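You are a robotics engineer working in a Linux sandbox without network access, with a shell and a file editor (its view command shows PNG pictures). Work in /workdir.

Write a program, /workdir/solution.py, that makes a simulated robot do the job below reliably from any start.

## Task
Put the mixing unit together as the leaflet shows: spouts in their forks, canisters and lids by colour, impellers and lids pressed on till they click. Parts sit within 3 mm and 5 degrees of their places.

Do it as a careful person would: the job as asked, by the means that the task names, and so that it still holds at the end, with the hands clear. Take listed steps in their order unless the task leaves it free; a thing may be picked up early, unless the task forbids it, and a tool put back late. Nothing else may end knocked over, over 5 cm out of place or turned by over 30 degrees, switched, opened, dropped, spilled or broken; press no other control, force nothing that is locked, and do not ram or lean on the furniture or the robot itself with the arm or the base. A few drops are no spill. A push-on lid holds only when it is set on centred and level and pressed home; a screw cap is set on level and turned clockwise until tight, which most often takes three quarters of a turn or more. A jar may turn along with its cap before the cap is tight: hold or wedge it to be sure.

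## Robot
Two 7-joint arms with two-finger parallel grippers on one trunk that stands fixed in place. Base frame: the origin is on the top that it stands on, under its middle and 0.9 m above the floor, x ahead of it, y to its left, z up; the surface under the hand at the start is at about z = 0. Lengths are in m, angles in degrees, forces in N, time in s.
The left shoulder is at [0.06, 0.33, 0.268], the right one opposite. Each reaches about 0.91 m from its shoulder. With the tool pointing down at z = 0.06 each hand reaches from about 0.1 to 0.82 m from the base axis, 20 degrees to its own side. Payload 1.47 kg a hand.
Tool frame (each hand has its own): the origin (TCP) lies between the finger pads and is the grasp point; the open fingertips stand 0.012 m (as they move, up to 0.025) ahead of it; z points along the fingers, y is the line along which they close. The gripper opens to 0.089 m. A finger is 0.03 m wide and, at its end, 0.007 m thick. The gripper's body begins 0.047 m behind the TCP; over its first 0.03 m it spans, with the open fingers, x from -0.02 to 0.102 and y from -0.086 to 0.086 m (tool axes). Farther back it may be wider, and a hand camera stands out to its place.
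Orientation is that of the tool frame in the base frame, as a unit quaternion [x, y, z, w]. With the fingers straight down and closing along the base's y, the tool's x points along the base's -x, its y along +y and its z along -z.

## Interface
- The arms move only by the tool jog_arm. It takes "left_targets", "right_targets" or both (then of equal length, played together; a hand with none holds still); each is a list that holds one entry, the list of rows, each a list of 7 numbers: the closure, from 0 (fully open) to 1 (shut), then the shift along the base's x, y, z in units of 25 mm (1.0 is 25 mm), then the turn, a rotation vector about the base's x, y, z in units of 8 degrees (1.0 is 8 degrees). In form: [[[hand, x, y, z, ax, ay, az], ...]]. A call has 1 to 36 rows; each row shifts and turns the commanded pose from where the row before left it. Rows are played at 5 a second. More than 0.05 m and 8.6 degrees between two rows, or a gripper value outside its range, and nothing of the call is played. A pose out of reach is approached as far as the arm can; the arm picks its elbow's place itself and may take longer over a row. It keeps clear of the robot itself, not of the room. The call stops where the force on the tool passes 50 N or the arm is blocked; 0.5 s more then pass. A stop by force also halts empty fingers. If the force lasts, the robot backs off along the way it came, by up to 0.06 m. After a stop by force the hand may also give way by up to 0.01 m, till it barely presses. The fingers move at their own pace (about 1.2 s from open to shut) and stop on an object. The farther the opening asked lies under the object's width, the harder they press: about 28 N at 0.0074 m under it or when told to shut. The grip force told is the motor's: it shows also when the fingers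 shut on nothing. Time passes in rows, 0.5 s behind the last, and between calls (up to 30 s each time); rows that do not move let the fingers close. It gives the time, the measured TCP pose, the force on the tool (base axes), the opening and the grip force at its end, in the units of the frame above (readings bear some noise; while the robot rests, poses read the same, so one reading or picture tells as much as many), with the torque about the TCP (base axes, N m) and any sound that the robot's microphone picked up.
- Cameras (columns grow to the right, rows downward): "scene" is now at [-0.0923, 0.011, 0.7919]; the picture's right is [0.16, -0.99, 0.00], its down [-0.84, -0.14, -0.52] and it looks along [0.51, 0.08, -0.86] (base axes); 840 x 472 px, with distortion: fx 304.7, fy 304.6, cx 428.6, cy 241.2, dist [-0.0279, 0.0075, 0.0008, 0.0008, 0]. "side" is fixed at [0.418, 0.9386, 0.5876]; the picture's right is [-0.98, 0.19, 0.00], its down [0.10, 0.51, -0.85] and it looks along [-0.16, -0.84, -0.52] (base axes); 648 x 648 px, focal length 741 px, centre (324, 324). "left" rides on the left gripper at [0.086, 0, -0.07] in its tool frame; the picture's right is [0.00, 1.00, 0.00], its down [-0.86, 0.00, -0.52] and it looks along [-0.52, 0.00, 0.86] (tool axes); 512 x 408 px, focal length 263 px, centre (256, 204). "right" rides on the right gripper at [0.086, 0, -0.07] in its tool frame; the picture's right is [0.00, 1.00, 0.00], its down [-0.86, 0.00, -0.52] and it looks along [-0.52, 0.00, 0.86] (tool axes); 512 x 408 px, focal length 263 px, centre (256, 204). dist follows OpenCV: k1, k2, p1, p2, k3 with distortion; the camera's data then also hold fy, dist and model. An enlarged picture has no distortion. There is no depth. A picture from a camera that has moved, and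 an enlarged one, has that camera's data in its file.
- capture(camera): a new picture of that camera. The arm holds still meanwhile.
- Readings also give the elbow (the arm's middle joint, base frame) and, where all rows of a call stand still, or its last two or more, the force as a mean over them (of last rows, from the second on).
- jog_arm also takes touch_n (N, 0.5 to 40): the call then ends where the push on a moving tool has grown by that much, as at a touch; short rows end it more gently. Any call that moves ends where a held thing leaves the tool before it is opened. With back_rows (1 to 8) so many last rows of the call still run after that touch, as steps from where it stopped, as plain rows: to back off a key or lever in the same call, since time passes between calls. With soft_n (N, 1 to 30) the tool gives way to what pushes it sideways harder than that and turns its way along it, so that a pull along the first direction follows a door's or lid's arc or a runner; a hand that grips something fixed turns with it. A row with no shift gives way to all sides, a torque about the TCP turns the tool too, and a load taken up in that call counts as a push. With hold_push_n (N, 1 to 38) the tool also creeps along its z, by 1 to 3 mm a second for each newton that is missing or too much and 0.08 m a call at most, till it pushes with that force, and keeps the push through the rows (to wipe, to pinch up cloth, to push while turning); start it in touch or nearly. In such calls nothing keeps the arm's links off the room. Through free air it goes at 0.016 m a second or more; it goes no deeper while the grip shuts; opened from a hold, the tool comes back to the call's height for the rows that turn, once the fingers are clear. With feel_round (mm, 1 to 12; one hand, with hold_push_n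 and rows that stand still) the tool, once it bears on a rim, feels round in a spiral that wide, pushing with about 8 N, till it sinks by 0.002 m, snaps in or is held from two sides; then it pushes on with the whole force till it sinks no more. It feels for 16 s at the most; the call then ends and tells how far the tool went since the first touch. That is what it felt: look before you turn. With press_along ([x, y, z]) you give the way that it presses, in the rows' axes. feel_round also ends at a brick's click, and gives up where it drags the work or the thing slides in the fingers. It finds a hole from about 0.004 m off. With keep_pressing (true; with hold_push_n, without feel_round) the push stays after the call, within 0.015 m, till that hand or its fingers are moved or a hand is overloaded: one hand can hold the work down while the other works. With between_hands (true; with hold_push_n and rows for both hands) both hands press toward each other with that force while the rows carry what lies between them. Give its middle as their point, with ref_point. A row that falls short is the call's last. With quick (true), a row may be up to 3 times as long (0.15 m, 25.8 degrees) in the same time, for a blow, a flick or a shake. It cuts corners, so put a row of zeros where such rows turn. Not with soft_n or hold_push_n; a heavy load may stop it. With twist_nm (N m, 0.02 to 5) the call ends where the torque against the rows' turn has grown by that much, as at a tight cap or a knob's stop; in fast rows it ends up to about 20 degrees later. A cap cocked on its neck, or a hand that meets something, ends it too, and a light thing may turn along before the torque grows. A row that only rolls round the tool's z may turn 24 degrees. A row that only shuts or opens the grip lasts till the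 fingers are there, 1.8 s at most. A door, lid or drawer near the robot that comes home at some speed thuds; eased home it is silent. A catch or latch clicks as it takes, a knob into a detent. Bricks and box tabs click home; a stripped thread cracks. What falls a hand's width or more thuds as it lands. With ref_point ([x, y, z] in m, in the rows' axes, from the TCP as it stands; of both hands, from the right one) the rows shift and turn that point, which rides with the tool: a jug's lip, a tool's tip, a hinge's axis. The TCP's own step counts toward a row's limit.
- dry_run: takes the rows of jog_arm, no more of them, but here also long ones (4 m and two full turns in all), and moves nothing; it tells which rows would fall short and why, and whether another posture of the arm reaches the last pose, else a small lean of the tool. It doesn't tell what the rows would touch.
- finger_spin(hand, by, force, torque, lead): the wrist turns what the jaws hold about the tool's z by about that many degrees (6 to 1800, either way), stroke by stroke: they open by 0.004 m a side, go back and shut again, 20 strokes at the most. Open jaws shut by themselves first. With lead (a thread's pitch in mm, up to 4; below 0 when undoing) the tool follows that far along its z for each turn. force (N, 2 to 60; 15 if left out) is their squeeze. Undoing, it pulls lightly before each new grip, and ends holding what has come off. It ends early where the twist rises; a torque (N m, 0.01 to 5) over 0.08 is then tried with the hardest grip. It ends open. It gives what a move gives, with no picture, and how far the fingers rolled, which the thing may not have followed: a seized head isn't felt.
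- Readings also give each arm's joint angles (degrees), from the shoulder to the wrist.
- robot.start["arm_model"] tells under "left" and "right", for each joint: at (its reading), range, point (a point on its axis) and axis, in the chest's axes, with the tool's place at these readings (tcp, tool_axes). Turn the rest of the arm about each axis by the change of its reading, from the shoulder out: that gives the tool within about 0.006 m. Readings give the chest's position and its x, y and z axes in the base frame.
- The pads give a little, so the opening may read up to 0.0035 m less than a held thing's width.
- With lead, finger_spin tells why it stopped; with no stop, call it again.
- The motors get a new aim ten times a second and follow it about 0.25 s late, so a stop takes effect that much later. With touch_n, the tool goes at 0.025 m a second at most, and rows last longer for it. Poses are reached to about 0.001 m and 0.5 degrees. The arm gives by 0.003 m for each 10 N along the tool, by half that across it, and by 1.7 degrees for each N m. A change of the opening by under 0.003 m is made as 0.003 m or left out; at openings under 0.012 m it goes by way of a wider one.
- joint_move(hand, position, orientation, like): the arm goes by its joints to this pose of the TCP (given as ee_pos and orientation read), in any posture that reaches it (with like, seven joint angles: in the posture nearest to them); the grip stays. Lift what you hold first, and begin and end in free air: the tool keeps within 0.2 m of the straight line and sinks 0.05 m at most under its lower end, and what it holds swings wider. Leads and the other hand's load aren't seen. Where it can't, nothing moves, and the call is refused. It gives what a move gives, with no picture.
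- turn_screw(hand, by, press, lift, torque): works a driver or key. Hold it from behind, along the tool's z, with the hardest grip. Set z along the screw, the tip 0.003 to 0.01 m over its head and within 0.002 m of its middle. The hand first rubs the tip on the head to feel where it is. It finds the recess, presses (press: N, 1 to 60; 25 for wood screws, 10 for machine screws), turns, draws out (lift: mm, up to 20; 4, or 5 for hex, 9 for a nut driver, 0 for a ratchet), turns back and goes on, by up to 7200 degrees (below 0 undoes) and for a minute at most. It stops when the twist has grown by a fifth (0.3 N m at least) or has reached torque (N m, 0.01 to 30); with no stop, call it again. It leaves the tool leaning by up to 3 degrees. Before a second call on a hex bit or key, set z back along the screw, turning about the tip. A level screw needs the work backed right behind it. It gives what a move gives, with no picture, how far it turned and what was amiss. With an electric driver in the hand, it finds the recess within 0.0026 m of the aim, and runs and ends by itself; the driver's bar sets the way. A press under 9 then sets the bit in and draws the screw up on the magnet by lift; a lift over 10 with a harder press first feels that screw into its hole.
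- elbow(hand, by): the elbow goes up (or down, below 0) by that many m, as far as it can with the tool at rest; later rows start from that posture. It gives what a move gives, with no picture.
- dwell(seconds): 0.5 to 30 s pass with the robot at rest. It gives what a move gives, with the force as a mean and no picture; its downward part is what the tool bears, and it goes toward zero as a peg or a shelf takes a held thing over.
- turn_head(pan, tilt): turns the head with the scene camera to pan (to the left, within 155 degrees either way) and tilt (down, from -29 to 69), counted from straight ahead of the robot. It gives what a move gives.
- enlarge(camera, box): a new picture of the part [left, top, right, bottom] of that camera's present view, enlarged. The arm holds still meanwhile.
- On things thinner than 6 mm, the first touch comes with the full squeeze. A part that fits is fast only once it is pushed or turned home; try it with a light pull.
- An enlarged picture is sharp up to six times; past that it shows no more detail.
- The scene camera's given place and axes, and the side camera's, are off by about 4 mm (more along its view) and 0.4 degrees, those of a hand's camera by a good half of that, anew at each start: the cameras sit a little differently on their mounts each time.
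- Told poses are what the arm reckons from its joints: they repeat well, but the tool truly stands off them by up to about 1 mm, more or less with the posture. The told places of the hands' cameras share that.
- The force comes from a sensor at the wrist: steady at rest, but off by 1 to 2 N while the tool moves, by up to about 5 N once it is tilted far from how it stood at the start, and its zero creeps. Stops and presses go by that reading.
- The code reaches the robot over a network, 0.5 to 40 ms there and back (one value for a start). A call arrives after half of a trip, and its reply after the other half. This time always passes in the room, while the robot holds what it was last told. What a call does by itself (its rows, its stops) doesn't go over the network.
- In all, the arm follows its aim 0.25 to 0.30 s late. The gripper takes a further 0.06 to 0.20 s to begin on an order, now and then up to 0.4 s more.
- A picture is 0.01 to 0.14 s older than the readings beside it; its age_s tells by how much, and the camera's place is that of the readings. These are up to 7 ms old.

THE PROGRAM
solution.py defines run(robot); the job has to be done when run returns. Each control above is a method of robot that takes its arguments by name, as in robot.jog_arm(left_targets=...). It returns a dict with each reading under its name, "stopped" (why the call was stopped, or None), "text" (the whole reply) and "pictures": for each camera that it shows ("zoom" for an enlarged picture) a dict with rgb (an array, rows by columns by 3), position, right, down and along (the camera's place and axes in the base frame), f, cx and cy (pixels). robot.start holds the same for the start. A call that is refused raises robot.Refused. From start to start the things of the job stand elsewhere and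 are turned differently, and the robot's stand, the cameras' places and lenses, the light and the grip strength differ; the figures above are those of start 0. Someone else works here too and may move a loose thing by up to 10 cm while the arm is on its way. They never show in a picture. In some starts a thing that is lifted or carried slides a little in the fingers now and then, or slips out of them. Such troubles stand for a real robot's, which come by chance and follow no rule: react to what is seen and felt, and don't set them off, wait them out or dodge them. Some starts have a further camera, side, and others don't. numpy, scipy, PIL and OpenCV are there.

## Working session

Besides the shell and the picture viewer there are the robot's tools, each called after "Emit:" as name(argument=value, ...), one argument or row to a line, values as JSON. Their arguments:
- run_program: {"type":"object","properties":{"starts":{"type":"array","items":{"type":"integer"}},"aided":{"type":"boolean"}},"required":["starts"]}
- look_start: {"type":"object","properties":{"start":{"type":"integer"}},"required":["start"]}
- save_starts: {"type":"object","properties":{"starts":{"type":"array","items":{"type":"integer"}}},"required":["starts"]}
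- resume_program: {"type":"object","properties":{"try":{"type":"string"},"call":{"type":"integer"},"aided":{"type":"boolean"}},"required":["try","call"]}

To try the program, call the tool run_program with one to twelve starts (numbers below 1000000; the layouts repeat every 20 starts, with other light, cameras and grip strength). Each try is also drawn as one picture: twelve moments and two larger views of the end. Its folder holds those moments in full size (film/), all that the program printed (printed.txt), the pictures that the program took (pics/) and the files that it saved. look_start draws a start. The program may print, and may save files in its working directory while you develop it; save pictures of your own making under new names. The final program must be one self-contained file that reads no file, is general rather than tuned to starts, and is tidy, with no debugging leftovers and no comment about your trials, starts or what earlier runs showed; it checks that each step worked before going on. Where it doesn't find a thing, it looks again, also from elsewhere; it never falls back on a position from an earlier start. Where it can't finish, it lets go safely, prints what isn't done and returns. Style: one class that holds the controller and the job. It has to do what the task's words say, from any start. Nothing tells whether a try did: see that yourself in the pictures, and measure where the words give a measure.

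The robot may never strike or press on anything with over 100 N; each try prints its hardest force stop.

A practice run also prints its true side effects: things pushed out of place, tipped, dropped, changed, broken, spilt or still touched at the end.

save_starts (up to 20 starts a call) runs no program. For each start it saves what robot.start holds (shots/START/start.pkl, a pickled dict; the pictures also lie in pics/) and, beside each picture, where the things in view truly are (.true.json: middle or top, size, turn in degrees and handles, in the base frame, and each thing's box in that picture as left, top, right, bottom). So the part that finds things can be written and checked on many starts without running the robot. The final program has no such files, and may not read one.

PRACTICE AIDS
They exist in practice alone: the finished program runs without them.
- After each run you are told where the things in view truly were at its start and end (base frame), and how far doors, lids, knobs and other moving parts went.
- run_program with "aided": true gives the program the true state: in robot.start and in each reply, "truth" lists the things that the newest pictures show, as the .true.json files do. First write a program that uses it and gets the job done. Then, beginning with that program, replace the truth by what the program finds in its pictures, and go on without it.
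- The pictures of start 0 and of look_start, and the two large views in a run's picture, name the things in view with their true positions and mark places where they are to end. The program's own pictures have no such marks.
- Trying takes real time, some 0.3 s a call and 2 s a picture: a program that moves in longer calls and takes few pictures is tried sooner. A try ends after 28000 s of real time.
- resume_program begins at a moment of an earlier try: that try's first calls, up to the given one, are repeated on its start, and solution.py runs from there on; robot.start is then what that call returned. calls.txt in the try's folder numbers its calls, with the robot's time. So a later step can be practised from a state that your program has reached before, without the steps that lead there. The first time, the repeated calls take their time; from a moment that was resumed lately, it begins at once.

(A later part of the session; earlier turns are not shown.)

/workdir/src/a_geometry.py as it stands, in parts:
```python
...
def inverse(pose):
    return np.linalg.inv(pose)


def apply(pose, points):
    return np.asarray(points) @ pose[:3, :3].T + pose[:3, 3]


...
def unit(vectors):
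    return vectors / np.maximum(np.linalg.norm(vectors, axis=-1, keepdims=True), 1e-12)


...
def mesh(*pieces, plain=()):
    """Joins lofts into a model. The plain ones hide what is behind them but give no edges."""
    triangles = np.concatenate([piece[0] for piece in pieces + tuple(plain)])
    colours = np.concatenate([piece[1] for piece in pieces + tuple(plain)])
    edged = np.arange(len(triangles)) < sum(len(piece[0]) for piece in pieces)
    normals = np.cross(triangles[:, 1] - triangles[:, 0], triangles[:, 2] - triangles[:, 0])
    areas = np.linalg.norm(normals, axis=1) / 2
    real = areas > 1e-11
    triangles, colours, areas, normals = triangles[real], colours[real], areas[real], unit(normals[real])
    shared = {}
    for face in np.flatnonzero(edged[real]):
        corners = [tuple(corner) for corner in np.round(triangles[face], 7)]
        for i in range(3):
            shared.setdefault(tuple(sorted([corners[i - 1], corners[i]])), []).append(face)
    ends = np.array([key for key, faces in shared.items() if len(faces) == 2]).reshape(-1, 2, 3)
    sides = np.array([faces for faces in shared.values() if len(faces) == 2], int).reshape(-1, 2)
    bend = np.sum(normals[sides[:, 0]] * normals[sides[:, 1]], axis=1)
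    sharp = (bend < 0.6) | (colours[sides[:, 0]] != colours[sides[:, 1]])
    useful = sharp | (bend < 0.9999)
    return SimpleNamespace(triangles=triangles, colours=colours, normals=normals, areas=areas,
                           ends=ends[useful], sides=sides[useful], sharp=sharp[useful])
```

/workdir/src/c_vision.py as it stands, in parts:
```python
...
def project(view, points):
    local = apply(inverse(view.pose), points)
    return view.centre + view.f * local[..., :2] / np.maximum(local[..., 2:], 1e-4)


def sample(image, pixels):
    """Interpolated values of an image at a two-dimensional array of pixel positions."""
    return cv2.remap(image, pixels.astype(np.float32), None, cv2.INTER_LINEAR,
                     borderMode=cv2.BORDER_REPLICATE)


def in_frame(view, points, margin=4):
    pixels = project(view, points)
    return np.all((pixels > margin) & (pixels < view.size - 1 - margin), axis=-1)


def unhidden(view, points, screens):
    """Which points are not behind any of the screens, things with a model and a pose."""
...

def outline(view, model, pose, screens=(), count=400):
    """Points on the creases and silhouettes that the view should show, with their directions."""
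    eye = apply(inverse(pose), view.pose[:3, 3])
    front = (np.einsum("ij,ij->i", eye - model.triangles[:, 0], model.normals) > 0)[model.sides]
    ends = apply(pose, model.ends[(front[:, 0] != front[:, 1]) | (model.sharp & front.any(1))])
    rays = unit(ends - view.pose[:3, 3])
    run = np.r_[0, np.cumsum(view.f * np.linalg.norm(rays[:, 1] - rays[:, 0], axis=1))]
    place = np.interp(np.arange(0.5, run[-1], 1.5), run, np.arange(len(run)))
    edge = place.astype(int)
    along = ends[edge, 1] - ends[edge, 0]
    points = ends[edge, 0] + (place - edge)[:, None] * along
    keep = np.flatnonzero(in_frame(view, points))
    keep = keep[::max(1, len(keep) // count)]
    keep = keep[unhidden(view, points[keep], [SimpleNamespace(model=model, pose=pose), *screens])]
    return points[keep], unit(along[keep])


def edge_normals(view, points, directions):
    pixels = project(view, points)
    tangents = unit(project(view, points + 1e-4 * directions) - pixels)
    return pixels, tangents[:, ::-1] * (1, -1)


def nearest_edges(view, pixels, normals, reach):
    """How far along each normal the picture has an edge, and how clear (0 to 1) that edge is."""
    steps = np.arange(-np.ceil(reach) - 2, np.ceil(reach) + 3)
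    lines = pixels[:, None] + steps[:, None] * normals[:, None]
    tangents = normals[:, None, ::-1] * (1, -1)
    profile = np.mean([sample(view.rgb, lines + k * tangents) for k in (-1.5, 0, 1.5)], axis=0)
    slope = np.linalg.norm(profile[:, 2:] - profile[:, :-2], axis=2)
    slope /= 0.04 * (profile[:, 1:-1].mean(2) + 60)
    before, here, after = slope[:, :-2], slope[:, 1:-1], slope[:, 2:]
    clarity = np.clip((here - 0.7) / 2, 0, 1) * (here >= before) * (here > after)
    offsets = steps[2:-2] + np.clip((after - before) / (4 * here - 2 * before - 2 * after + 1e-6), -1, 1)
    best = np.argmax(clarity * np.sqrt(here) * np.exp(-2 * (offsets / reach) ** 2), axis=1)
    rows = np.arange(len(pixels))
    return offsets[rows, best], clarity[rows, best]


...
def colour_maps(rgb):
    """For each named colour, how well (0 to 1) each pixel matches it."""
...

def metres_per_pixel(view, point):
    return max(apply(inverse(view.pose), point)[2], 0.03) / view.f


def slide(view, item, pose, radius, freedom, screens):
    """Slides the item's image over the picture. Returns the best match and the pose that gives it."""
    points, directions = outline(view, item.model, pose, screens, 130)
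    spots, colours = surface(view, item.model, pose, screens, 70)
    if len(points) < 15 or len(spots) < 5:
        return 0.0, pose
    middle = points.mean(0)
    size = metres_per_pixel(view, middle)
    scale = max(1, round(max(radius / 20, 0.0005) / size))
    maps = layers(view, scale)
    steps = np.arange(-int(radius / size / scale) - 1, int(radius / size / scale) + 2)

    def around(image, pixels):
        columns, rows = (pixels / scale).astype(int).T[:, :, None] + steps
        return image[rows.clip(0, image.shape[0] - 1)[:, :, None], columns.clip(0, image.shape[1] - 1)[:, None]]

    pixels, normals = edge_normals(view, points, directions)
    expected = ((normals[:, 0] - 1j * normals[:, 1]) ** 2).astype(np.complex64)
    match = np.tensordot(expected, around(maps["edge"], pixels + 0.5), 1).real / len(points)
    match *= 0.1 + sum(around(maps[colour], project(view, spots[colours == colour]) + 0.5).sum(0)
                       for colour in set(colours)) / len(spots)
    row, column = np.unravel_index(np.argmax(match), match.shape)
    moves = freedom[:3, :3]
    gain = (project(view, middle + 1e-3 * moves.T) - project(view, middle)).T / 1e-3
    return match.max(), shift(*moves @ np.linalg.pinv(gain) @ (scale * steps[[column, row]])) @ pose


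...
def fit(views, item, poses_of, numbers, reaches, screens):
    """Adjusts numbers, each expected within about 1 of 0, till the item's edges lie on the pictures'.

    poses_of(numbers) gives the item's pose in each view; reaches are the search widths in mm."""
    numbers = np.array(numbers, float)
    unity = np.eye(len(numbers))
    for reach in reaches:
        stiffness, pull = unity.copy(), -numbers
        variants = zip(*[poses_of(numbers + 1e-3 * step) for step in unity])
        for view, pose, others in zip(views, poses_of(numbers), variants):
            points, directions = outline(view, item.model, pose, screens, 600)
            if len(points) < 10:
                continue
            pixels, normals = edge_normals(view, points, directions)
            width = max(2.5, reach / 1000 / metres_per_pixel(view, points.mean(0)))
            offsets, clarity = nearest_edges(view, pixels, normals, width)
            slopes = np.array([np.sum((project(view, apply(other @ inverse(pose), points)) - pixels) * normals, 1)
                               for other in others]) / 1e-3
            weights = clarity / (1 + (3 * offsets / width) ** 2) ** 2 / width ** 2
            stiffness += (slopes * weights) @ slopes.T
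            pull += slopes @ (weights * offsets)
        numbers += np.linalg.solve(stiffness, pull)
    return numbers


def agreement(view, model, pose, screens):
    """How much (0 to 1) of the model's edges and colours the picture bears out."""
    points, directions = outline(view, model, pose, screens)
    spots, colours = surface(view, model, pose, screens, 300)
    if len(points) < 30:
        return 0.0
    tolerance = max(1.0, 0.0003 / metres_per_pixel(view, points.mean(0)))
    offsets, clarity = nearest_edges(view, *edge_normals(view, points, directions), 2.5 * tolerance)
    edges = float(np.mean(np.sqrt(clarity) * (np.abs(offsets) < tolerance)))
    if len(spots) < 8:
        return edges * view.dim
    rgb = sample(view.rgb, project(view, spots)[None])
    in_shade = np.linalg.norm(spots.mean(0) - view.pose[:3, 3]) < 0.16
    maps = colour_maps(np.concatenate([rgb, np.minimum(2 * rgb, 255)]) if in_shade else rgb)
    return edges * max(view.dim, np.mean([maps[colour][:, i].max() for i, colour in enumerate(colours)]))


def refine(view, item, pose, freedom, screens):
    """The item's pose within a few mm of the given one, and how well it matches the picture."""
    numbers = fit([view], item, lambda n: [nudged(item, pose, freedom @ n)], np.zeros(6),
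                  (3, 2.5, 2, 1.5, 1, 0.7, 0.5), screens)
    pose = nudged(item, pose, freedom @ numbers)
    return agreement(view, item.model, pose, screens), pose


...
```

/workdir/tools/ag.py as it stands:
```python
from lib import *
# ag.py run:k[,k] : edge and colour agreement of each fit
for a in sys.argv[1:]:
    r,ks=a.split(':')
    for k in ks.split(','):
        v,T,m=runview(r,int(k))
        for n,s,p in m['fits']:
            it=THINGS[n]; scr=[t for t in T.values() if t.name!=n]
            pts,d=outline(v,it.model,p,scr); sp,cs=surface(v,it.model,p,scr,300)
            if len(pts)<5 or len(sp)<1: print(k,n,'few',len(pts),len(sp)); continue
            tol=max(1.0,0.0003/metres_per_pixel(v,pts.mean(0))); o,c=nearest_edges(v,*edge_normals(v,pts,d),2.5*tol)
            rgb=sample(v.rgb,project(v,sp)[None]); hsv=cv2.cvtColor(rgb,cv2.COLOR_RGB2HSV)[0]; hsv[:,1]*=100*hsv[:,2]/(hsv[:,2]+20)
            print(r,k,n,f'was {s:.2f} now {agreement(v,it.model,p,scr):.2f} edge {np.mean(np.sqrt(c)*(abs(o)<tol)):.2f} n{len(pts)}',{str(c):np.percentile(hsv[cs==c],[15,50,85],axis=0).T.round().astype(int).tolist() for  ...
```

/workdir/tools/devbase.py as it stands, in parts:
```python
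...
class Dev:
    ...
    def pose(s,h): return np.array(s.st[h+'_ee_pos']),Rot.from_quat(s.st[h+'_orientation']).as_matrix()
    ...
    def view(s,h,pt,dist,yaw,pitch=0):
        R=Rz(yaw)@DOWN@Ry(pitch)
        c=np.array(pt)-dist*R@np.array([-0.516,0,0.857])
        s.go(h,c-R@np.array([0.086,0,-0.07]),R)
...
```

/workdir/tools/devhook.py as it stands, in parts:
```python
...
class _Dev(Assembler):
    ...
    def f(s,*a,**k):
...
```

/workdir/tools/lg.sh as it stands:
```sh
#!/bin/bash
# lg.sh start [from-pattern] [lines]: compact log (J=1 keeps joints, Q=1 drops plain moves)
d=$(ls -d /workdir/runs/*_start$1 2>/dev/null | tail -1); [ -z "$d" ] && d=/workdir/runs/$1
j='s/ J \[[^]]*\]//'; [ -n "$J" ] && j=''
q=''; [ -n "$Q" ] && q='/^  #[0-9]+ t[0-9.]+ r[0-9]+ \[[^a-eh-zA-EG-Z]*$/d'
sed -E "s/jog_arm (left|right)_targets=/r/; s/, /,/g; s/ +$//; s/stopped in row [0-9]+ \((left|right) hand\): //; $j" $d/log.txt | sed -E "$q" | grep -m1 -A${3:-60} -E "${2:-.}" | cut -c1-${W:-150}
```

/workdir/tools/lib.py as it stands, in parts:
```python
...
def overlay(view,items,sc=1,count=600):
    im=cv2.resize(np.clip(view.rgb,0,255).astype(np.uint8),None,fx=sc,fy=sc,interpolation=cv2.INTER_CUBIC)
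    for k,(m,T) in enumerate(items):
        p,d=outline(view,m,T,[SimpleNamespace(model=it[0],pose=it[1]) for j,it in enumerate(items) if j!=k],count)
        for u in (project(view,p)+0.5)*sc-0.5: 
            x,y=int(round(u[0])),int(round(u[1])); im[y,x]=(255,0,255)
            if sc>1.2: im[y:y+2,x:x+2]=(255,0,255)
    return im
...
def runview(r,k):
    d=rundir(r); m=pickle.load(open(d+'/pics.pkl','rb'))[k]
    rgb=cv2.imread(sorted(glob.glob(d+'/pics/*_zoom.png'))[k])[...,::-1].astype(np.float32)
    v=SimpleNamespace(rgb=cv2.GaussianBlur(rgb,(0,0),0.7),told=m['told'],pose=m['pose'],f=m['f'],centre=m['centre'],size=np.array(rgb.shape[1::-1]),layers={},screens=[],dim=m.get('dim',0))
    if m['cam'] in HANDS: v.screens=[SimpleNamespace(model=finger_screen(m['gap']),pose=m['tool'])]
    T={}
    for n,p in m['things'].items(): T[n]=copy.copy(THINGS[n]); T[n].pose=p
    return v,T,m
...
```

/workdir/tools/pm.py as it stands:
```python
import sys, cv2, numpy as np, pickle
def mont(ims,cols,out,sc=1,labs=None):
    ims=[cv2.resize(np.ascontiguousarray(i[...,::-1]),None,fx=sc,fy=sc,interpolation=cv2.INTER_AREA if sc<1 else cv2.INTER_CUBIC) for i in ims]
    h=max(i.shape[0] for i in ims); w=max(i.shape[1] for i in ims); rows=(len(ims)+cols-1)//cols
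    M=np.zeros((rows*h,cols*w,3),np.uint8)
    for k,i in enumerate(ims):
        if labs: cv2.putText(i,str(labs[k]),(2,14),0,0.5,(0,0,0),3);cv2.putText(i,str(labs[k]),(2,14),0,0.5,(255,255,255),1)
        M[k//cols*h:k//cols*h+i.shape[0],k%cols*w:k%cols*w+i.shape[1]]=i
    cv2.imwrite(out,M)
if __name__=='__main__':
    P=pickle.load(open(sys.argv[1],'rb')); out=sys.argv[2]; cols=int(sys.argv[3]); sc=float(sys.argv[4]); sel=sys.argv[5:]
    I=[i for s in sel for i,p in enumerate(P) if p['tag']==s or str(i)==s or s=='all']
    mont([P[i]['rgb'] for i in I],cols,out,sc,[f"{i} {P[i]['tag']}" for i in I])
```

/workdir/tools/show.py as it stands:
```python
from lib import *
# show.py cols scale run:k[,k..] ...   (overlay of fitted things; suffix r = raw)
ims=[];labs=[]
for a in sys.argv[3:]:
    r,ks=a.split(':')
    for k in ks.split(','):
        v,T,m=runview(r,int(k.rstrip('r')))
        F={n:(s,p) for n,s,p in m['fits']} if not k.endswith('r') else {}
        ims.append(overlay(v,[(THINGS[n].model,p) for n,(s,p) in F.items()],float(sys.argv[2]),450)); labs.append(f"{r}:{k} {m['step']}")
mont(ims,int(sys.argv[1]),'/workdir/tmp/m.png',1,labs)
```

Emit:
run_program(
  starts=[0,2,13,19,9,7],
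)

```text
start 0: the program ran to its end; ended at 355 s after 154 calls; force stops 0; side effects: none; picture: runs/020_start0/film.png
truly, at the start (base frame, m): mixer chassis middle [0.222, 0.113, 0.063], turned 101.0 degrees; mixer drip pan middle [0.195, 0.36, 0.014], turned -90.0 degrees; blue whipper chamber middle [0.204, -0.08, 0.025], turned -90.0 degrees; white mixer funnel middle [0.293, -0.075, 0.023], turned -90.0 degrees; black steam cover middle [0.38, -0.075, 0.012], turned -90.0 degrees; green tea canister middle [0.306, 0.367, 0.039], turned 82.0 degrees; blue whipper chamber middle [0.204, -0.165, 0.025], turned -90.0 degrees; white mixer funnel middle [0.293, -0.162, 0.023], turned -90.0 degrees; black steam cover middle [0.38, -0.162, 0.012], turned -90.0 degrees; brown coffee canister middle [0.331, 0.293, 0.039], turned -90.0 degrees; red impeller middle [0.212, -0.255, 0.015], turned -45.0 degrees; green canister lid middle [0.36, -0.25, 0.012], turned -90.0 degrees; red impeller middle [0.265, -0.247, 0.015], turned -90.0 degrees; brown canister lid middle [0.317, 0.456, 0.012], turned 77.0 degrees; samosa middle [0.52, 0.165, 0.032], turned 90.0 degrees; samosa middle [0.58, 0.165, 0.032], turned -90.0 degrees
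truly, at the end (base frame, m): mixer chassis middle [0.222, 0.113, 0.063], turned 101.0 degrees; mixer drip pan middle [0.165, 0.053, 0.135], turned -169.0 degrees; blue whipper chamber middle [0.204, -0.08, 0.025], turned -90.0 degrees; white mixer funnel middle [0.293, -0.075, 0.023], turned -90.0 degrees; black steam cover middle [0.38, -0.075, 0.012], turned -90.0 degrees; green tea canister middle [0.306, 0.367, 0.039], turned 82.0 degrees; blue whipper chamber middle [0.204, -0.165, 0.025], turned -90.0 degrees; white mixer funnel middle [0.293, -0.162, 0.023], turned -90.0 degrees; black steam cover middle [0.38, -0.162, 0.012], turned -90.0 degrees; brown coffee canister middle [0.331, 0.293, 0.039], turned -90.0 degrees; red impeller middle [0.212, -0.255, 0.015], turned -45.0 degrees; green canister lid middle [0.36, -0.25, 0.012], turned -90.0 degrees; red impeller middle [0.265, -0.247, 0.015], turned -90.0 degrees; brown canister lid middle [0.317, 0.456, 0.012], turned 77.0 degrees; chai jug middle [0.25, 0.691, 0.05], turned 90.0 degrees; sugar cube middle [0.243, 0.836, 0.01], turned 90.0 degrees
pan: it is not between the fingers
pan: it is not to be seen
pan: it is not to be seen
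pan: it is not to be seen
Not mounted: pan, tea impeller, coffee impeller, tea chamber, coffee chamber, tea funnel, coffee funnel, tea cover, coffee cover, tea canister, coffee canister, tea lid, coffee lid

start 2: the program ran to its end; ended at 470 s after 315 calls; force stops 0; side effects: none; picture: runs/020_start2/film.png
truly, at the start (base frame, m): mixer chassis middle [0.271, 0.038, 0.063], turned -91.0 degrees; mixer drip pan middle [0.26, 0.402, 0.014], turned 180.0 degrees; blue whipper chamber middle [0.254, -0.13, 0.025], turned -90.0 degrees; white mixer funnel middle [0.343, -0.125, 0.023], turned -90.0 degrees; black steam cover middle [0.43, -0.125, 0.012], turned -90.0 degrees; green tea canister middle [0.312, 0.329, 0.039], turned 88.0 degrees; blue whipper chamber middle [0.211, -0.207, 0.025], turned -94.0 degrees; white mixer funnel middle [0.343, -0.212, 0.023], turned -90.0 degrees; black steam cover middle [0.443, -0.216, 0.012], turned 147.0 degrees; brown coffee canister middle [0.381, 0.243, 0.039], turned -90.0 degrees; red impeller middle [0.261, -0.309, 0.015], turned 134.0 degrees; green canister lid middle [0.41, -0.3, 0.012], turned -90.0 degrees; red impeller middle [0.331, -0.282, 0.015], turned -26.0 degrees; brown canister lid middle [0.405, 0.417, 0.012], turned -90.0 degrees; mixing unit leaflet middle [0.605, -0.23, 0.133], turned -90.0 degrees; yellow draining tray middle [0.33, -0.21, 0.006], turned -90.0 degrees
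truly, at the end (base frame, m): mixer chassis middle [0.271, 0.038, 0.063], turned -91.0 degrees; mixer drip pan middle [0.184, 0.039, 0.018], turned 89.0 degrees; blue whipper chamber middle [0.233, 0.089, 0.061], turned -90.0 degrees; white mixer funnel middle [0.253, -0.012, 0.093], turned 139.0 degrees; black steam cover middle [0.253, -0.012, 0.114], turned 89.0 degrees; green tea canister middle [0.311, 0.088, 0.151], turned -91.0 degrees; blue whipper chamber middle [0.232, -0.011, 0.061], turned -91.0 degrees; white mixer funnel middle [0.255, 0.088, 0.093], turned 68.0 degrees; black steam cover middle [0.255, 0.088, 0.114], turned -154.0 degrees; brown coffee canister middle [0.311, -0.012, 0.151], turned -91.0 degrees; red impeller middle [0.254, 0.088, 0.059], turned 63.0 degrees; green canister lid middle [0.335, 0.087, 0.188], turned 89.0 degrees; red impeller middle [0.252, -0.012, 0.059], turned 153.0 degrees; brown canister lid middle [0.335, -0.013, 0.188], turned 89.0 degrees; chai jug middle [0.3, 0.641, 0.05], turned 90.0 degrees; sugar cube middle [0.293, 0.786, 0.01], turned 90.0 degrees

start 13: the program ran to its end; ended at 410 s after 210 calls; force stops 0; side effects: none; picture: runs/020_start13/film.png
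truly, at the start (base frame, m): mixer chassis middle [0.27, 0.06, 0.063], turned -90.0 degrees; mixer drip pan middle [0.166, 0.308, 0.014], turned 87.0 degrees; blue whipper chamber middle [0.176, -0.107, 0.025], turned -114.0 degrees; white mixer funnel middle [0.293, -0.125, 0.023], turned -90.0 degrees; black steam cover middle [0.38, -0.125, 0.012], turned -90.0 degrees; green tea canister middle [0.331, 0.33, 0.039], turned -90.0 degrees; blue whipper chamber middle [0.204, -0.215, 0.025], turned -90.0 degrees; white mixer funnel middle [0.293, -0.212, 0.023], turned -90.0 degrees; black steam cover middle [0.38, -0.212, 0.012], turned -90.0 degrees; brown coffee canister middle [0.331, 0.243, 0.039], turned -90.0 degrees; red impeller middle [0.152, -0.297, 0.015], turned -61.0 degrees; green canister lid middle [0.36, -0.3, 0.012], turned -90.0 degrees; red impeller middle [0.24, -0.292, 0.015], turned 165.0 degrees; brown canister lid middle [0.277, 0.417, 0.012], turned -51.0 degrees; samosa middle [0.52, 0.115, 0.032], turned 90.0 degrees; samosa middle [0.58, 0.115, 0.032], turned -90.0 degrees
truly, at the end (base frame, m): mixer chassis middle [0.27, 0.06, 0.063], turned -90.0 degrees; mixer drip pan middle [0.182, 0.059, 0.018], turned 90.0 degrees; blue whipper chamber middle [0.176, -0.107, 0.025], turned -114.0 degrees; white mixer funnel middle [0.293, -0.125, 0.023], turned -90.0 degrees; black steam cover middle [0.38, -0.125, 0.012], turned -90.0 degrees; green tea canister middle [0.331, 0.33, 0.039], turned -90.0 degrees; blue whipper chamber middle [0.204, -0.215, 0.025], turned -90.0 degrees; white mixer funnel middle [0.293, -0.212, 0.023], turned -90.0 degrees; black steam cover middle [0.38, -0.212, 0.012], turned -90.0 degrees; brown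 coffee canister middle [0.331, 0.243, 0.039], turned -90.0 degrees; red impeller middle [0.152, -0.297, 0.015], turned -61.0 degrees; green canister lid middle [0.36, -0.3, 0.012], turned -90.0 degrees; red impeller middle [0.252, 0.11, 0.059], turned -55.0 degrees; brown canister lid middle [0.277, 0.417, 0.012], turned -51.0 degrees; chai jug middle [0.25, 0.641, 0.05], turned 90.0 degrees; sugar cube middle [0.243, 0.786, 0.01], turned 90.0 degrees
pan: no hand can take it where it lies
coffee impeller: the arm fell short
coffee impeller: the arm fell short
coffee impeller: the arm fell short
coffee impeller: the arm fell short
Not mounted: coffee impeller, tea chamber, coffee chamber, tea funnel, coffee funnel, tea cover, coffee cover, tea canister, coffee canister, tea lid, coffee lid

start 19: the program ran to its end; ended at 280 s after 142 calls; force stops 0; side effects: none; picture: runs/020_start19/film.png
truly, at the start (base frame, m): mixer chassis middle [0.27, 0.06, 0.063], turned -90.0 degrees; mixer drip pan middle [0.185, 0.377, 0.014], turned -97.0 degrees; blue whipper chamber middle [0.194, -0.118, 0.025], turned -36.0 degrees; white mixer funnel middle [0.293, -0.125, 0.023], turned -90.0 degrees; black steam cover middle [0.393, -0.122, 0.012], turned 173.0 degrees; green tea canister middle [0.331, 0.33, 0.039], turned -90.0 degrees; blue whipper chamber middle [0.204, -0.215, 0.025], turned -90.0 degrees; white mixer funnel middle [0.293, -0.212, 0.023], turned -90.0 degrees; black steam cover middle [0.384, -0.229, 0.012], turned 84.0 degrees; brown coffee canister middle [0.331, 0.243, 0.039], turned -90.0 degrees; red impeller middle [0.15, -0.273, 0.015], turned 136.0 degrees; green canister lid middle [0.36, -0.3, 0.012], turned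 -90.0 degrees; red impeller middle [0.232, -0.306, 0.015], turned -66.0 degrees; brown canister lid middle [0.316, 0.431, 0.012], turned 81.0 degrees; mixing unit leaflet middle [0.555, -0.23, 0.133], turned -90.0 degrees; yellow draining tray middle [0.28, -0.21, 0.006], turned -90.0 degrees
truly, at the end (base frame, m): mixer chassis middle [0.27, 0.061, 0.063], turned -90.0 degrees; mixer drip pan middle [0.182, 0.06, 0.018], turned -90.0 degrees; blue whipper chamber middle [0.194, -0.118, 0.025], turned -36.0 degrees; white mixer funnel middle [0.293, -0.125, 0.023], turned -90.0 degrees; black steam cover middle [0.393, -0.122, 0.012], turned 173.0 degrees; green tea canister middle [0.331, 0.33, 0.039], turned -90.0 degrees; blue whipper chamber middle [0.204, -0.215, 0.025], turned -90.0 degrees; white mixer funnel middle [0.293, -0.212, 0.023], turned -90.0 degrees; black steam cover middle [0.384, -0.229, 0.012], turned 84.0 degrees; brown coffee canister middle [0.331, 0.243, 0.039], turned -90.0 degrees; red impeller middle [0.15, -0.273, 0.015], turned 136.0 degrees; green canister lid middle [0.36, -0.3, 0.012], turned -90.0 degrees; red impeller middle [0.232, -0.306, 0.015], turned -66.0 degrees; brown canister lid middle [0.316, 0.431, 0.012], turned 81.0 degrees; chai jug middle [0.25, 0.641, 0.05], turned 90.0 degrees; sugar cube middle [0.243, 0.786, 0.01], turned 90.0 degrees
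pan: it is not on its seat
pan: it is not to be seen
pan: it is not to be seen
pan: it is not to be seen
Not mounted: pan, tea impeller, coffee impeller, tea chamber, coffee chamber, tea funnel, coffee funnel, tea cover, coffee cover, tea canister, coffee canister, tea lid, coffee lid

start 9: the program ran to its end; ended at 499 s after 344 calls; force stops 0; side effects: none; picture: runs/020_start9/film.png
truly, at the start (base frame, m): mixer chassis middle [0.372, 0.109, 0.063], turned 178.0 degrees; mixer drip pan middle [0.245, 0.36, 0.014], turned -90.0 degrees; blue whipper chamber middle [0.254, -0.08, 0.025], turned -90.0 degrees; white mixer funnel middle [0.343, -0.075, 0.023], turned -90.0 degrees; black steam cover middle [0.43, -0.075, 0.012], turned -90.0 degrees; green tea canister middle [0.38, 0.38, 0.039], turned -90.0 degrees; blue whipper chamber middle [0.254, -0.165, 0.025], turned -90.0 degrees; white mixer funnel middle [0.343, -0.162, 0.023], turned -90.0 degrees; black steam cover middle [0.427, -0.144, 0.012], turned -91.0 degrees; brown coffee canister middle [0.381, 0.293, 0.039], turned -90.0 degrees; red impeller middle [0.204, -0.255, 0.015], turned 107.0 degrees; green canister lid middle [0.41, -0.25, 0.012], turned -90.0 degrees; red impeller middle [0.253, -0.229, 0.015], turned 179.0 degrees; brown canister lid middle [0.366, 0.465, 0.012], turned -59.0 degrees; yellow draining tray middle [0.33, -0.16, 0.006], turned -90.0 degrees; mixing unit leaflet middle [0.605, -0.18, 0.133], turned -90.0 degrees
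truly, at the end (base frame, m): mixer chassis middle [0.372, 0.109, 0.063], turned 178.0 degrees; mixer drip pan middle [0.375, 0.197, 0.018], turned -2.0 degrees; blue whipper chamber middle [0.423, 0.146, 0.061], turned 178.0 degrees; white mixer funnel middle [0.324, 0.128, 0.093], turned 92.0 degrees; black steam cover middle [0.422, 0.124, 0.114], turned 128.0 degrees; green tea canister middle [0.421, 0.067, 0.151], turned 178.0 degrees; blue whipper chamber middle [0.324, 0.149, 0.061], turned 178.0 degrees; white mixer funnel middle [0.422, 0.125, 0.093], turned -6.0 degrees; black steam cover middle [0.324, 0.128, 0.114], turned -3.0 degrees; brown coffee canister middle [0.321, 0.071, 0.151], turned 178.0 degrees; red impeller middle [0.323, 0.129, 0.059], turned -164.0 degrees; green canister lid middle [0.42, 0.043, 0.188], turned -2.0 degrees; red impeller middle [0.423, 0.125, 0.059], turned -93.0 degrees; brown canister lid middle [0.32, 0.046, 0.188], turned -2.0 degrees; chai jug middle [0.3, 0.691, 0.05], turned 90.0 degrees; sugar cube middle [0.293, 0.836, 0.01], turned 90.0 degrees
pan: it is not between the fingers
tea lid: it does not go onto its seat

start 7: the program ran to its end; ended at 164 s after 70 calls; force stops 0; side effects: none; picture: runs/020_start7/film.png
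truly, at the start (base frame, m): mixer chassis middle [0.27, 0.11, 0.063], turned -90.0 degrees; mixer drip pan middle [0.197, 0.404, 0.014], turned -85.0 degrees; blue whipper chamber middle [0.204, -0.08, 0.025], turned -90.0 degrees; white mixer funnel middle [0.293, -0.075, 0.023], turned -90.0 degrees; black steam cover middle [0.392, -0.059, 0.012], turned 166.0 degrees; green tea canister middle [0.331, 0.38, 0.039], turned -90.0 degrees; blue whipper chamber middle [0.204, -0.165, 0.025], turned -90.0 degrees; white mixer funnel middle [0.293, -0.162, 0.023], turned -90.0 degrees; black steam cover middle [0.38, -0.162, 0.012], turned -90.0 degrees; brown coffee canister middle [0.331, 0.293, 0.039], turned -90.0 degrees; red impeller middle [0.151, -0.254, 0.015], turned -95.0 degrees; green canister lid middle [0.36, -0.25, 0.012], turned -90.0 degrees; red impeller middle [0.265, -0.247, 0.015], turned -90.0 degrees; brown canister lid middle [0.326, 0.467, 0.012], turned -165.0 degrees; mixing unit leaflet middle [0.555, -0.18, 0.133], turned -90.0 degrees; yellow draining tray middle [0.28, -0.16, 0.006], turned -90.0 degrees
truly, at the end (base frame, m): mixer chassis middle [0.27, 0.11, 0.063], turned -90.0 degrees; mixer drip pan middle [0.197, 0.404, 0.014], turned -85.0 degrees; blue whipper chamber middle [0.204, -0.08, 0.025], turned -90.0 degrees; white mixer funnel middle [0.293, -0.075, 0.023], turned -90.0 degrees; black steam cover middle [0.392, -0.059, 0.012], turned 166.0 degrees; green tea canister middle [0.331, 0.38, 0.039], turned -90.0 degrees; blue whipper chamber middle [0.204, -0.165, 0.025], turned -90.0 degrees; white mixer funnel middle [0.293, -0.162, 0.023], turned -90.0 degrees; black steam cover middle [0.38, -0.162, 0.012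], turned -90.0 degrees; brown coffee canister middle [0.331, 0.293, 0.039], turned -90.0 degrees; red impeller middle [0.151, -0.254, 0.015], turned -95.0 degrees; green canister lid middle [0.36, -0.25, 0.012], turned -90.0 degrees; red impeller middle [0.265, -0.247, 0.015], turned -90.0 degrees; brown canister lid middle [0.326, 0.467, 0.012], turned -165.0 degrees; chai jug middle [0.25, 0.691, 0.05], turned 90.0 degrees; sugar cube middle [0.243, 0.836, 0.01], turned 90.0 degrees
pan: it is not to be seen
pan: it is not to be seen
pan: it is not to be seen
pan: it is not to be seen
Not mounted: pan, tea impeller, coffee impeller, tea chamber, coffee chamber, tea funnel, coffee funnel, tea cover, coffee cover, tea canister, coffee canister, tea lid, coffee lid
```

```bash
cd /workdir; for s in 0 7 19 9 13 2; do echo "== $s $(tail -1 runs/020_start$s/log.txt)"; grep -E " pic | pan [0-9]|!!" runs/020_start$s/log.txt | grep -B1 -E " pan [0-9]|!!" | grep -v "^--" | sed -E 's/  #[0-9]+ pic ([0-9]+) (l|r)[a-z]* f[0-9]+/p\1/; s/ d \[.*//; s/ t0.0\).*/)/; s/(reg|disc) pan//' | tr -s ' \n' ' ' | cut -c1-700; echo; done
```

```text
== 0 END mounted 0 sim 354.8 real 416 cpu 66
p10 0.32 (482.7,-114.4,0.0 h179.9) p11 0.59 (189.1,355.0,0.0 h-0.4) p16 0.73 p17 0.73 p18 0.65 p19 0.73 p20 0.67 !! it is not between the fingers p26 0.30 (466.5,-254.1,-0.0 h0.2) p29 !! it is not to be seen p32 0.36 (464.9,-234.8,-0.1 h0.7) p35 0.27 (284.3,234.6,-0.0 h100.4) !! it is not to be seen p39 0.33 (465.7,-237.8,-0.1 h-0.0) p40 0.27 (285.0,230.7,-0.0 h92.2) p41 !! it is not to be seen 

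== 7 END mounted 0 sim 164.1 real 225 cpu 61
p11 0.30 (464.0,-117.7,0.0 h-0.4) p12 !! it is not to be seen p15 !! it is not to be seen p18 !! it is not to be seen p21 !! it is not to be seen 

== 19 END mounted 0 sim 280.2 real 335 cpu 42
p8 0.85 (181.5,381.7,0.0 h173.2) p11 0.96 p12 0.95 p13 0.86 p14 0.87 p15 0.83 !! it is not on its seat p20 0.27 (106.1,341.2,0.0 h179.6) p23 0.28 (106.1,311.3,0.0 h0.1) p24 !! it is not to be seen p28 0.37 (106.3,353.5,0.0 h-0.4) p30 0.26 (106.0,306.0,0.0 h0.3) !! it is not to be seen p33 0.32 (105.9,353.8,0.0 h-0.4) p35 0.34 (105.7,308.0,0.0 h0.2) p36 !! it is not to be seen 

== 9 END mounted 13 sim 498.7 real 699 cpu 38
p10 0.36 (533.7,-126.3,-0.0 h0.2) p11 0.84 (239.3,359.7,0.0 h0.1) p13 0.68 p14 0.71 !! it is not between the fingers p15 0.41 (241.0,361.7,-0.0 h0.1) p16 0.85 (238.9,359.3,0.0 h0.0) p18 0.74 p19 0.74 p20 0.76 p21 0.63 p22 0.87 p76 !! it does not go onto its seat 

== 13 END mounted 2 sim 410.1 real 456 cpu 31
p8 0.87 (163.1,308.5,0.0 h-3.7) p9 !! no hand can take it where it lies p10 0.43 (164.0,306.9,-0.0 h176.8) p12 0.91 (163.8,308.4,0.0 h176.3) p14 0.87 p15 0.84 p16 0.89 p17 0.68 p18 0.75 p19 0.71 p20 0.69 p21 0.73 p27 !! the arm fell short p32 !! the arm fell short p37 !! the arm fell short p42 !! the arm fell short 

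== 2 END mounted 13 sim 469.8 real 668 cpu 34
p8 0.89 (257.4,402.3,0.0 h89.9) p10 0.81 p11 0.78 p12 0.75 p13 0.82 p14 0.69 p15 0.72 p16 0.74 p17 0.74 
```

```bash
cd /workdir; grep -B3 -E "!! (it is not (between|on its)|it does not)" runs/020_start{0,19,9}/log.txt | cut -c15-170 | grep -v pic; cd tools; python show.py 4 0.6 0:19,20 19:15,22r 9:14,76 7:8r,11r
```

```text
0/log.txt-  #70 t147.2 jog_arm left_targets=15 touch_n=5 [166.9, 51.8, 157.3] F [0.1, -0.1, 0.1] g 0.0601 J [60, -30, 9, 157, 6, 53, 75]  
0/log.txt-    reg pan 0.67 d [-2.1 -6.4 1.5 0.6 0.0 -0.1]
0/log.txt: !! it is not between the fingers

19/log.txt- check pan left
19/log.txt-    reg pan 0.83 d [-0.3 3.7 -1.3 0.1 0.0 0.1]
19/log.txt: !! it is not on its seat

9/log.txt-  #45 t89.1 jog_arm left_targets=16 touch_n=5 [244.4, 359.7, 39.6] F [0.3, 0.0, 0.3] g 0.06 J [25, -62, -85, 173, -55, 58, -86]  
9/log.txt-    reg pan 0.71 d [-1.7 -3.8 -0.0 -0.5 -0.1 -0.2]
9/log.txt: !! it is not between the fingers

9/log.txt-  #292 t435.9 jog_arm right_targets=1 [419.6, 43.2, 218.6] F [0.3, 0.3, 6.5] g 0.054 J [61, 12, -15, 104, 1, 66, -43]  
9/log.txt-  #293 t436.6 jog_arm right_targets=1 [419.8, 43.3, 218.4] F [-1.7, -0.5, 9.9] g 0.054 J [61, 12, -15, 104, 1, 67, -43]  
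9/log.txt-  #294 t437.4 jog_arm right_targets=1 [419.7, 43.2, 218.6] F [-0.6, -0.5, 1.4] g 0.054 J [61, 12, -15, 104, 1, 66, -43]  
9/log.txt: !! it does not go onto its seat
```

View /workdir/tmp/m.png

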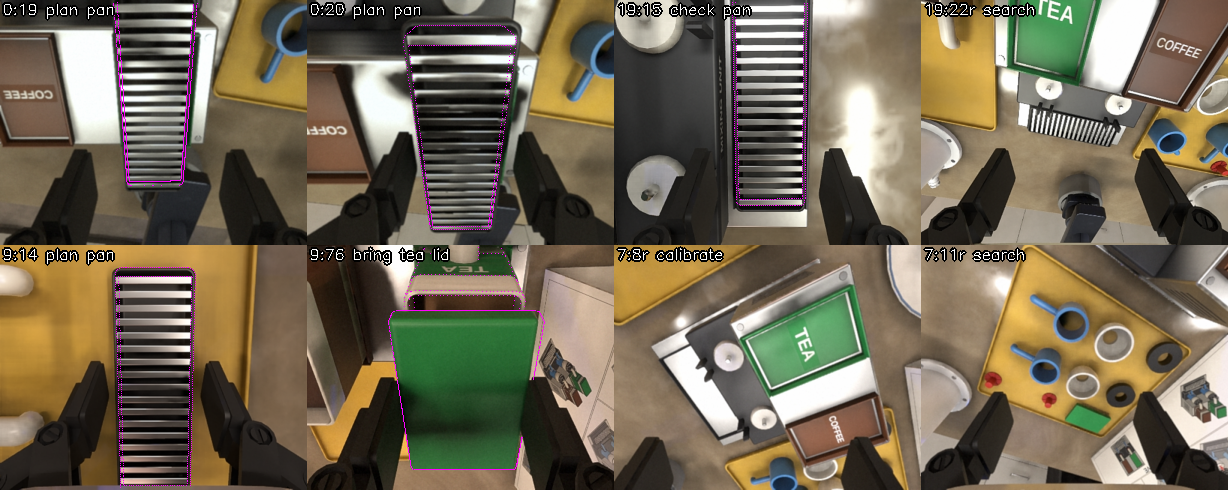

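```bash
cd /workdir; cat > tools/sm.sh <<'EOF'
#!/bin/bash
# sm.sh start [from] [lines]: one line per mount with scores, heights
/workdir/tools/lg.sh $1 "${2:-MOUNT}" ${3:-2000} | grep -E "reg|height|MOUNT| pic |!!|proud|snap" | sed -E 's/  #[0-9]+ pic ([0-9]+) (l|r|s)[a-z]* f[0-9]+/|p\1/; s/.*F \[[^,]*,[^,]*,([^]]*)\].*snap.*/SNAP\1/; s/reg (tea |coffee )?([a-z]{3})[a-z]*/\2/; s/ d \[/[/; s/-0\.0/0/g; s/0\.0/0/g; s/([ [-])0\./\1./g' | tr -s ' \n' ' ' | sed 's/MOUNT/\nMOUNT/g'; echo
EOF
chmod +x tools/sm.sh; tools/sm.sh 9 "MOUNT TEA LID"; tools/sm.sh 2 "MOUNT TEA LID"; for s in 2 9; do grep -E "height|proud" runs/020_start$s/log.txt | tr -s ' \n' ' ' | sed 's/height //g'; echo; done; cd tools; python show.py 2 1.2 9:76,75
```

```text
MOUNT TEA LID left |p73 lid .98[0 -.4 .9 .1 .1 0] |p74 lid .99[-.1 0 .1 .1 -.1 -.1] |p75 lid .82[2.6 -1.5 -1.9 .1 -3.2 0] can .46[-.2 -2.1 0 0 0 .5] |p76 lid .91[-1.0 .3 -.8 .2 .6 0] can .55[-.8 0 .1 0 0 -.3] !! it does not go onto its seat 
MOUNT TEA LID right |p77 lid .79[-.5 0 -.6 0 .4 -.1] can .52[.8 .3 .1 0 0 .5] |p78 lid .94[-.1 .1 -.3 0 .5 .3] can .59[-.2 -.4 .1 0 0 0] height 4.04 |p79 lid 1.00[-.1 .5 1.6 0 .1 0] SNAP23.0 proud .65 
MOUNT COFFEE LID right |p80 lid .86[.6 .3 .6 0 0 .4] |p81 lid .88[-.3 .2 .3 -.1 -.1 .1] |p82 lid .81[.7 1.5 -1.3 .1 .2 -.2] can .59[-.5 -.2 0 0 0 .2] |p83 lid .89[.3 -.1 .6 .2 0 -.1] can .65[-.4 -.1 0 0 0 -.1] height 1.89 |p84 lid .91[-.4 -.3 1.2 0 .1 .2] SNAP21.7 proud -.24 

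MOUNT TEA LID left |p68 lid .96[-.2 -.2 .1 0 -.7 -.1] |p69 lid .98[1.1 -.5 .4 .2 .7 -.2] |p70 lid .65[.9 -.6 .3 .1 .1 .3] can .81[2.0 -.9 .1 0 0 .1] |p71 lid .69[.1 0 .1 -.1 0 0] can .77[.5 -.2 0 0 0 -.1] height 1.87 |p72 lid .99[-.9 -.1 1.7 0 0 .1] SNAP20.3 proud -.64 
MOUNT COFFEE LID right |p73 lid .95[1.5 .2 .5 0 0 0] |p74 lid .91[.1 0 -.8 .1 0 0] |p75 lid .49[-1.8 .2 0 0 -.2 -.3] can .85[-1.3 -.5 0 0 0 0] |p76 lid .62[.1 -.1 0 0 .1 0] can .64[-.4 -.1 0 0 0 -.1] height 1.23 |p77 lid .91[-.8 .7 1.3 0 -.1 0] SNAP24.8 proud .72 
 13.68 proud 0.39 1.55 proud -0.31 1.79 proud -0.46 0.56 0.76 0.77 0.76 0.3 0.64 1.37 0.46 1.87 proud -0.64 1.23 proud 0.72 
 8.09 proud 0.01 1.36 proud -0.34 0.86 proud -0.24 0.57 0.4 0.67 0.88 0.8 0.86 1.36 1.11 4.04 proud 0.65 1.89 proud -0.24 
```

View /workdir/tmp/m.png

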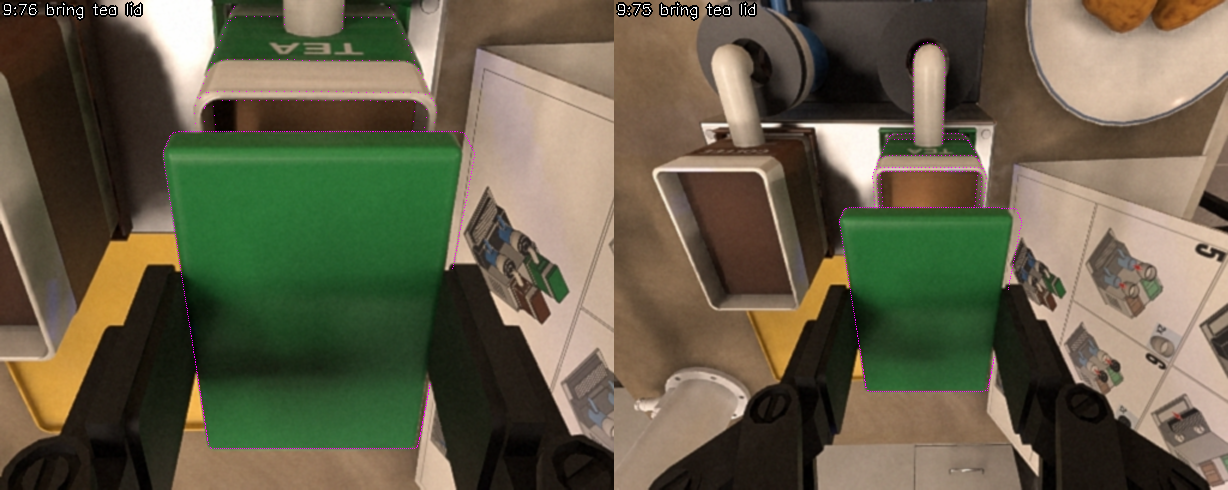

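```bash
cd /workdir; cp src/c_vision.py tmp/c_vision_old.py; python - <<'EOF'
p='src/a_geometry.py'; s=open(p).read()
a=s.index("    shared = {}"); b=s.index("    bend = ")
s=s[:a]+'''    owner = {}
    for face in np.flatnonzero(edged[real]):
        corners = [tuple(corner) for corner in np.round(triangles[face], 7)]
        owner.update({(corners[i - 1], corners[i]): face for i in range(3)})
    shared = [edge for edge in owner if edge[0] < edge[1] and edge[::-1] in owner]
    ends = np.array(shared).reshape(-1, 2, 3)
    sides = np.array([(owner[edge], owner[edge[::-1]]) for edge in shared], int).reshape(-1, 2)
'''+s[b:]
open(p,'w').write(s)

p='src/c_vision.py'; s=open(p).read()
a=s.index("def outline("); b=s.index("def edge_normals")
s=s[:a]+'''def outline(view, model, pose, screens=(), count=400):
    """Points on the creases and silhouettes that the view should show, their directions and the colours beside them."""
    eye = apply(inverse(pose), view.pose[:3, 3])
    facing = np.einsum("ij,ij->i", eye - model.triangles[:, 0], model.normals)[model.sides]
    shown = (facing.max(1) > 0) & (model.sharp | (facing.min(1) <= 0))
    ends, side = apply(pose, model.ends[shown]), facing[shown].argmax(1)
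    rays = unit(ends - view.pose[:3, 3])
    run = np.r_[0, np.cumsum(view.f * np.linalg.norm(rays[:, 1] - rays[:, 0], axis=1))]
    place = np.interp(np.arange(0.5, run[-1], 1.5), run, np.arange(len(run)))
    edge = place.astype(int)
    along = ends[edge, 1] - ends[edge, 0]
    points = ends[edge, 0] + (place - edge)[:, None] * along
    keep = np.flatnonzero(in_frame(view, points))
    keep = keep[::max(1, len(keep) // count)]
    keep = keep[unhidden(view, points[keep], [SimpleNamespace(model=model, pose=pose), *screens])]
    edge = edge[keep]
    return (points[keep], unit(along[keep]) * (1 - 2 * side[edge, None]),
            model.colours[model.sides[shown][edge, side[edge]]])


'''+s[b:]
s=s.replace('''def nearest_edges(view, pixels, normals, reach):
    """How far along each normal the picture has an edge, and how clear (0 to 1) that edge is."""
''','''def nearest_edges(view, pixels, normals, colours, reach):
    """How far along each normal the picture has an edge of that colour, and how clear (0 to 1) it is."""
''')
s=s.replace('''    offsets = steps[2:-2] +''','''    beside = colour_match(profile[:, 4:], colours, True) + 0.3
    clarity *= beside / np.max(beside * (clarity > 0.2), axis=1, keepdims=True).clip(beside)
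    offsets = steps[2:-2] +''')
s=s.replace('''def metres_per_pixel(''','''def colour_match(rgb, colours, in_shade):
    """How well (0 to 1) the pixels in each row match the colour that is named for it."""
    match = np.zeros(rgb.shape[:2])
    for gain in (1, 2) if in_shade else (1,):
        for colour, fitness in colour_maps(np.minimum(gain * rgb, 255)).items():
            match = np.maximum(match, fitness * (colours == colour)[:, None])
    return match


def metres_per_pixel(''')
s=s.replace("points, directions = outline(view, item.model, pose, screens, 130)","points, directions, _ = outline(view, item.model, pose, screens, 130)")
s=s.replace("points, directions = outline(view, item.model, pose, screens, 600)","points, directions, beside = outline(view, item.model, pose, screens, 600)")
s=s.replace("nearest_edges(view, pixels, normals, width)","nearest_edges(view, pixels, normals, beside, width)")
s=s.replace("points, directions = outline(view, model, pose, screens)","points, directions, beside = outline(view, model, pose, screens)")
s=s.replace("directions), 2.5 * tolerance)","directions), beside, 2.5 * tolerance)")
a=s.index("    rgb = sample(view.rgb, project(view, spots)[None])"); b=s.index("def refine(")
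s=s[:a]+'''    in_shade = np.linalg.norm(spots.mean(0) - view.pose[:3, 3]) < 0.16
    return edges * max(view.dim, colour_match(sample(view.rgb, project(view, spots)[:, None]), colours, in_shade).mean())


'''+s[b:]
open(p,'w').write(s)
EOF
sed -i 's/p,d=outline(view,m,T,/p,d,_=outline(view,m,T,/' tools/lib.py; sed -i 's/pts,d=outline/pts,d,bs=outline/; s/d),2.5\*tol)/d),bs,2.5*tol)/' tools/ag.py
cat > tools/t8.py <<'EOF'
from lib import *
v,T,m=runview('020_start9',73); n,s,p=m['fits'][0]
pts,d,c=outline(v,THINGS[n].model,p); px,nm=edge_normals(v,pts,d)
for k in (-3,3): print(k,colour_match(sample(v.rgb,(px+k*nm)[:,None]),c,False).mean())
EOF
cd tools; python t8.py
```

```text
-3 0.0
3 0.948475013224824
```

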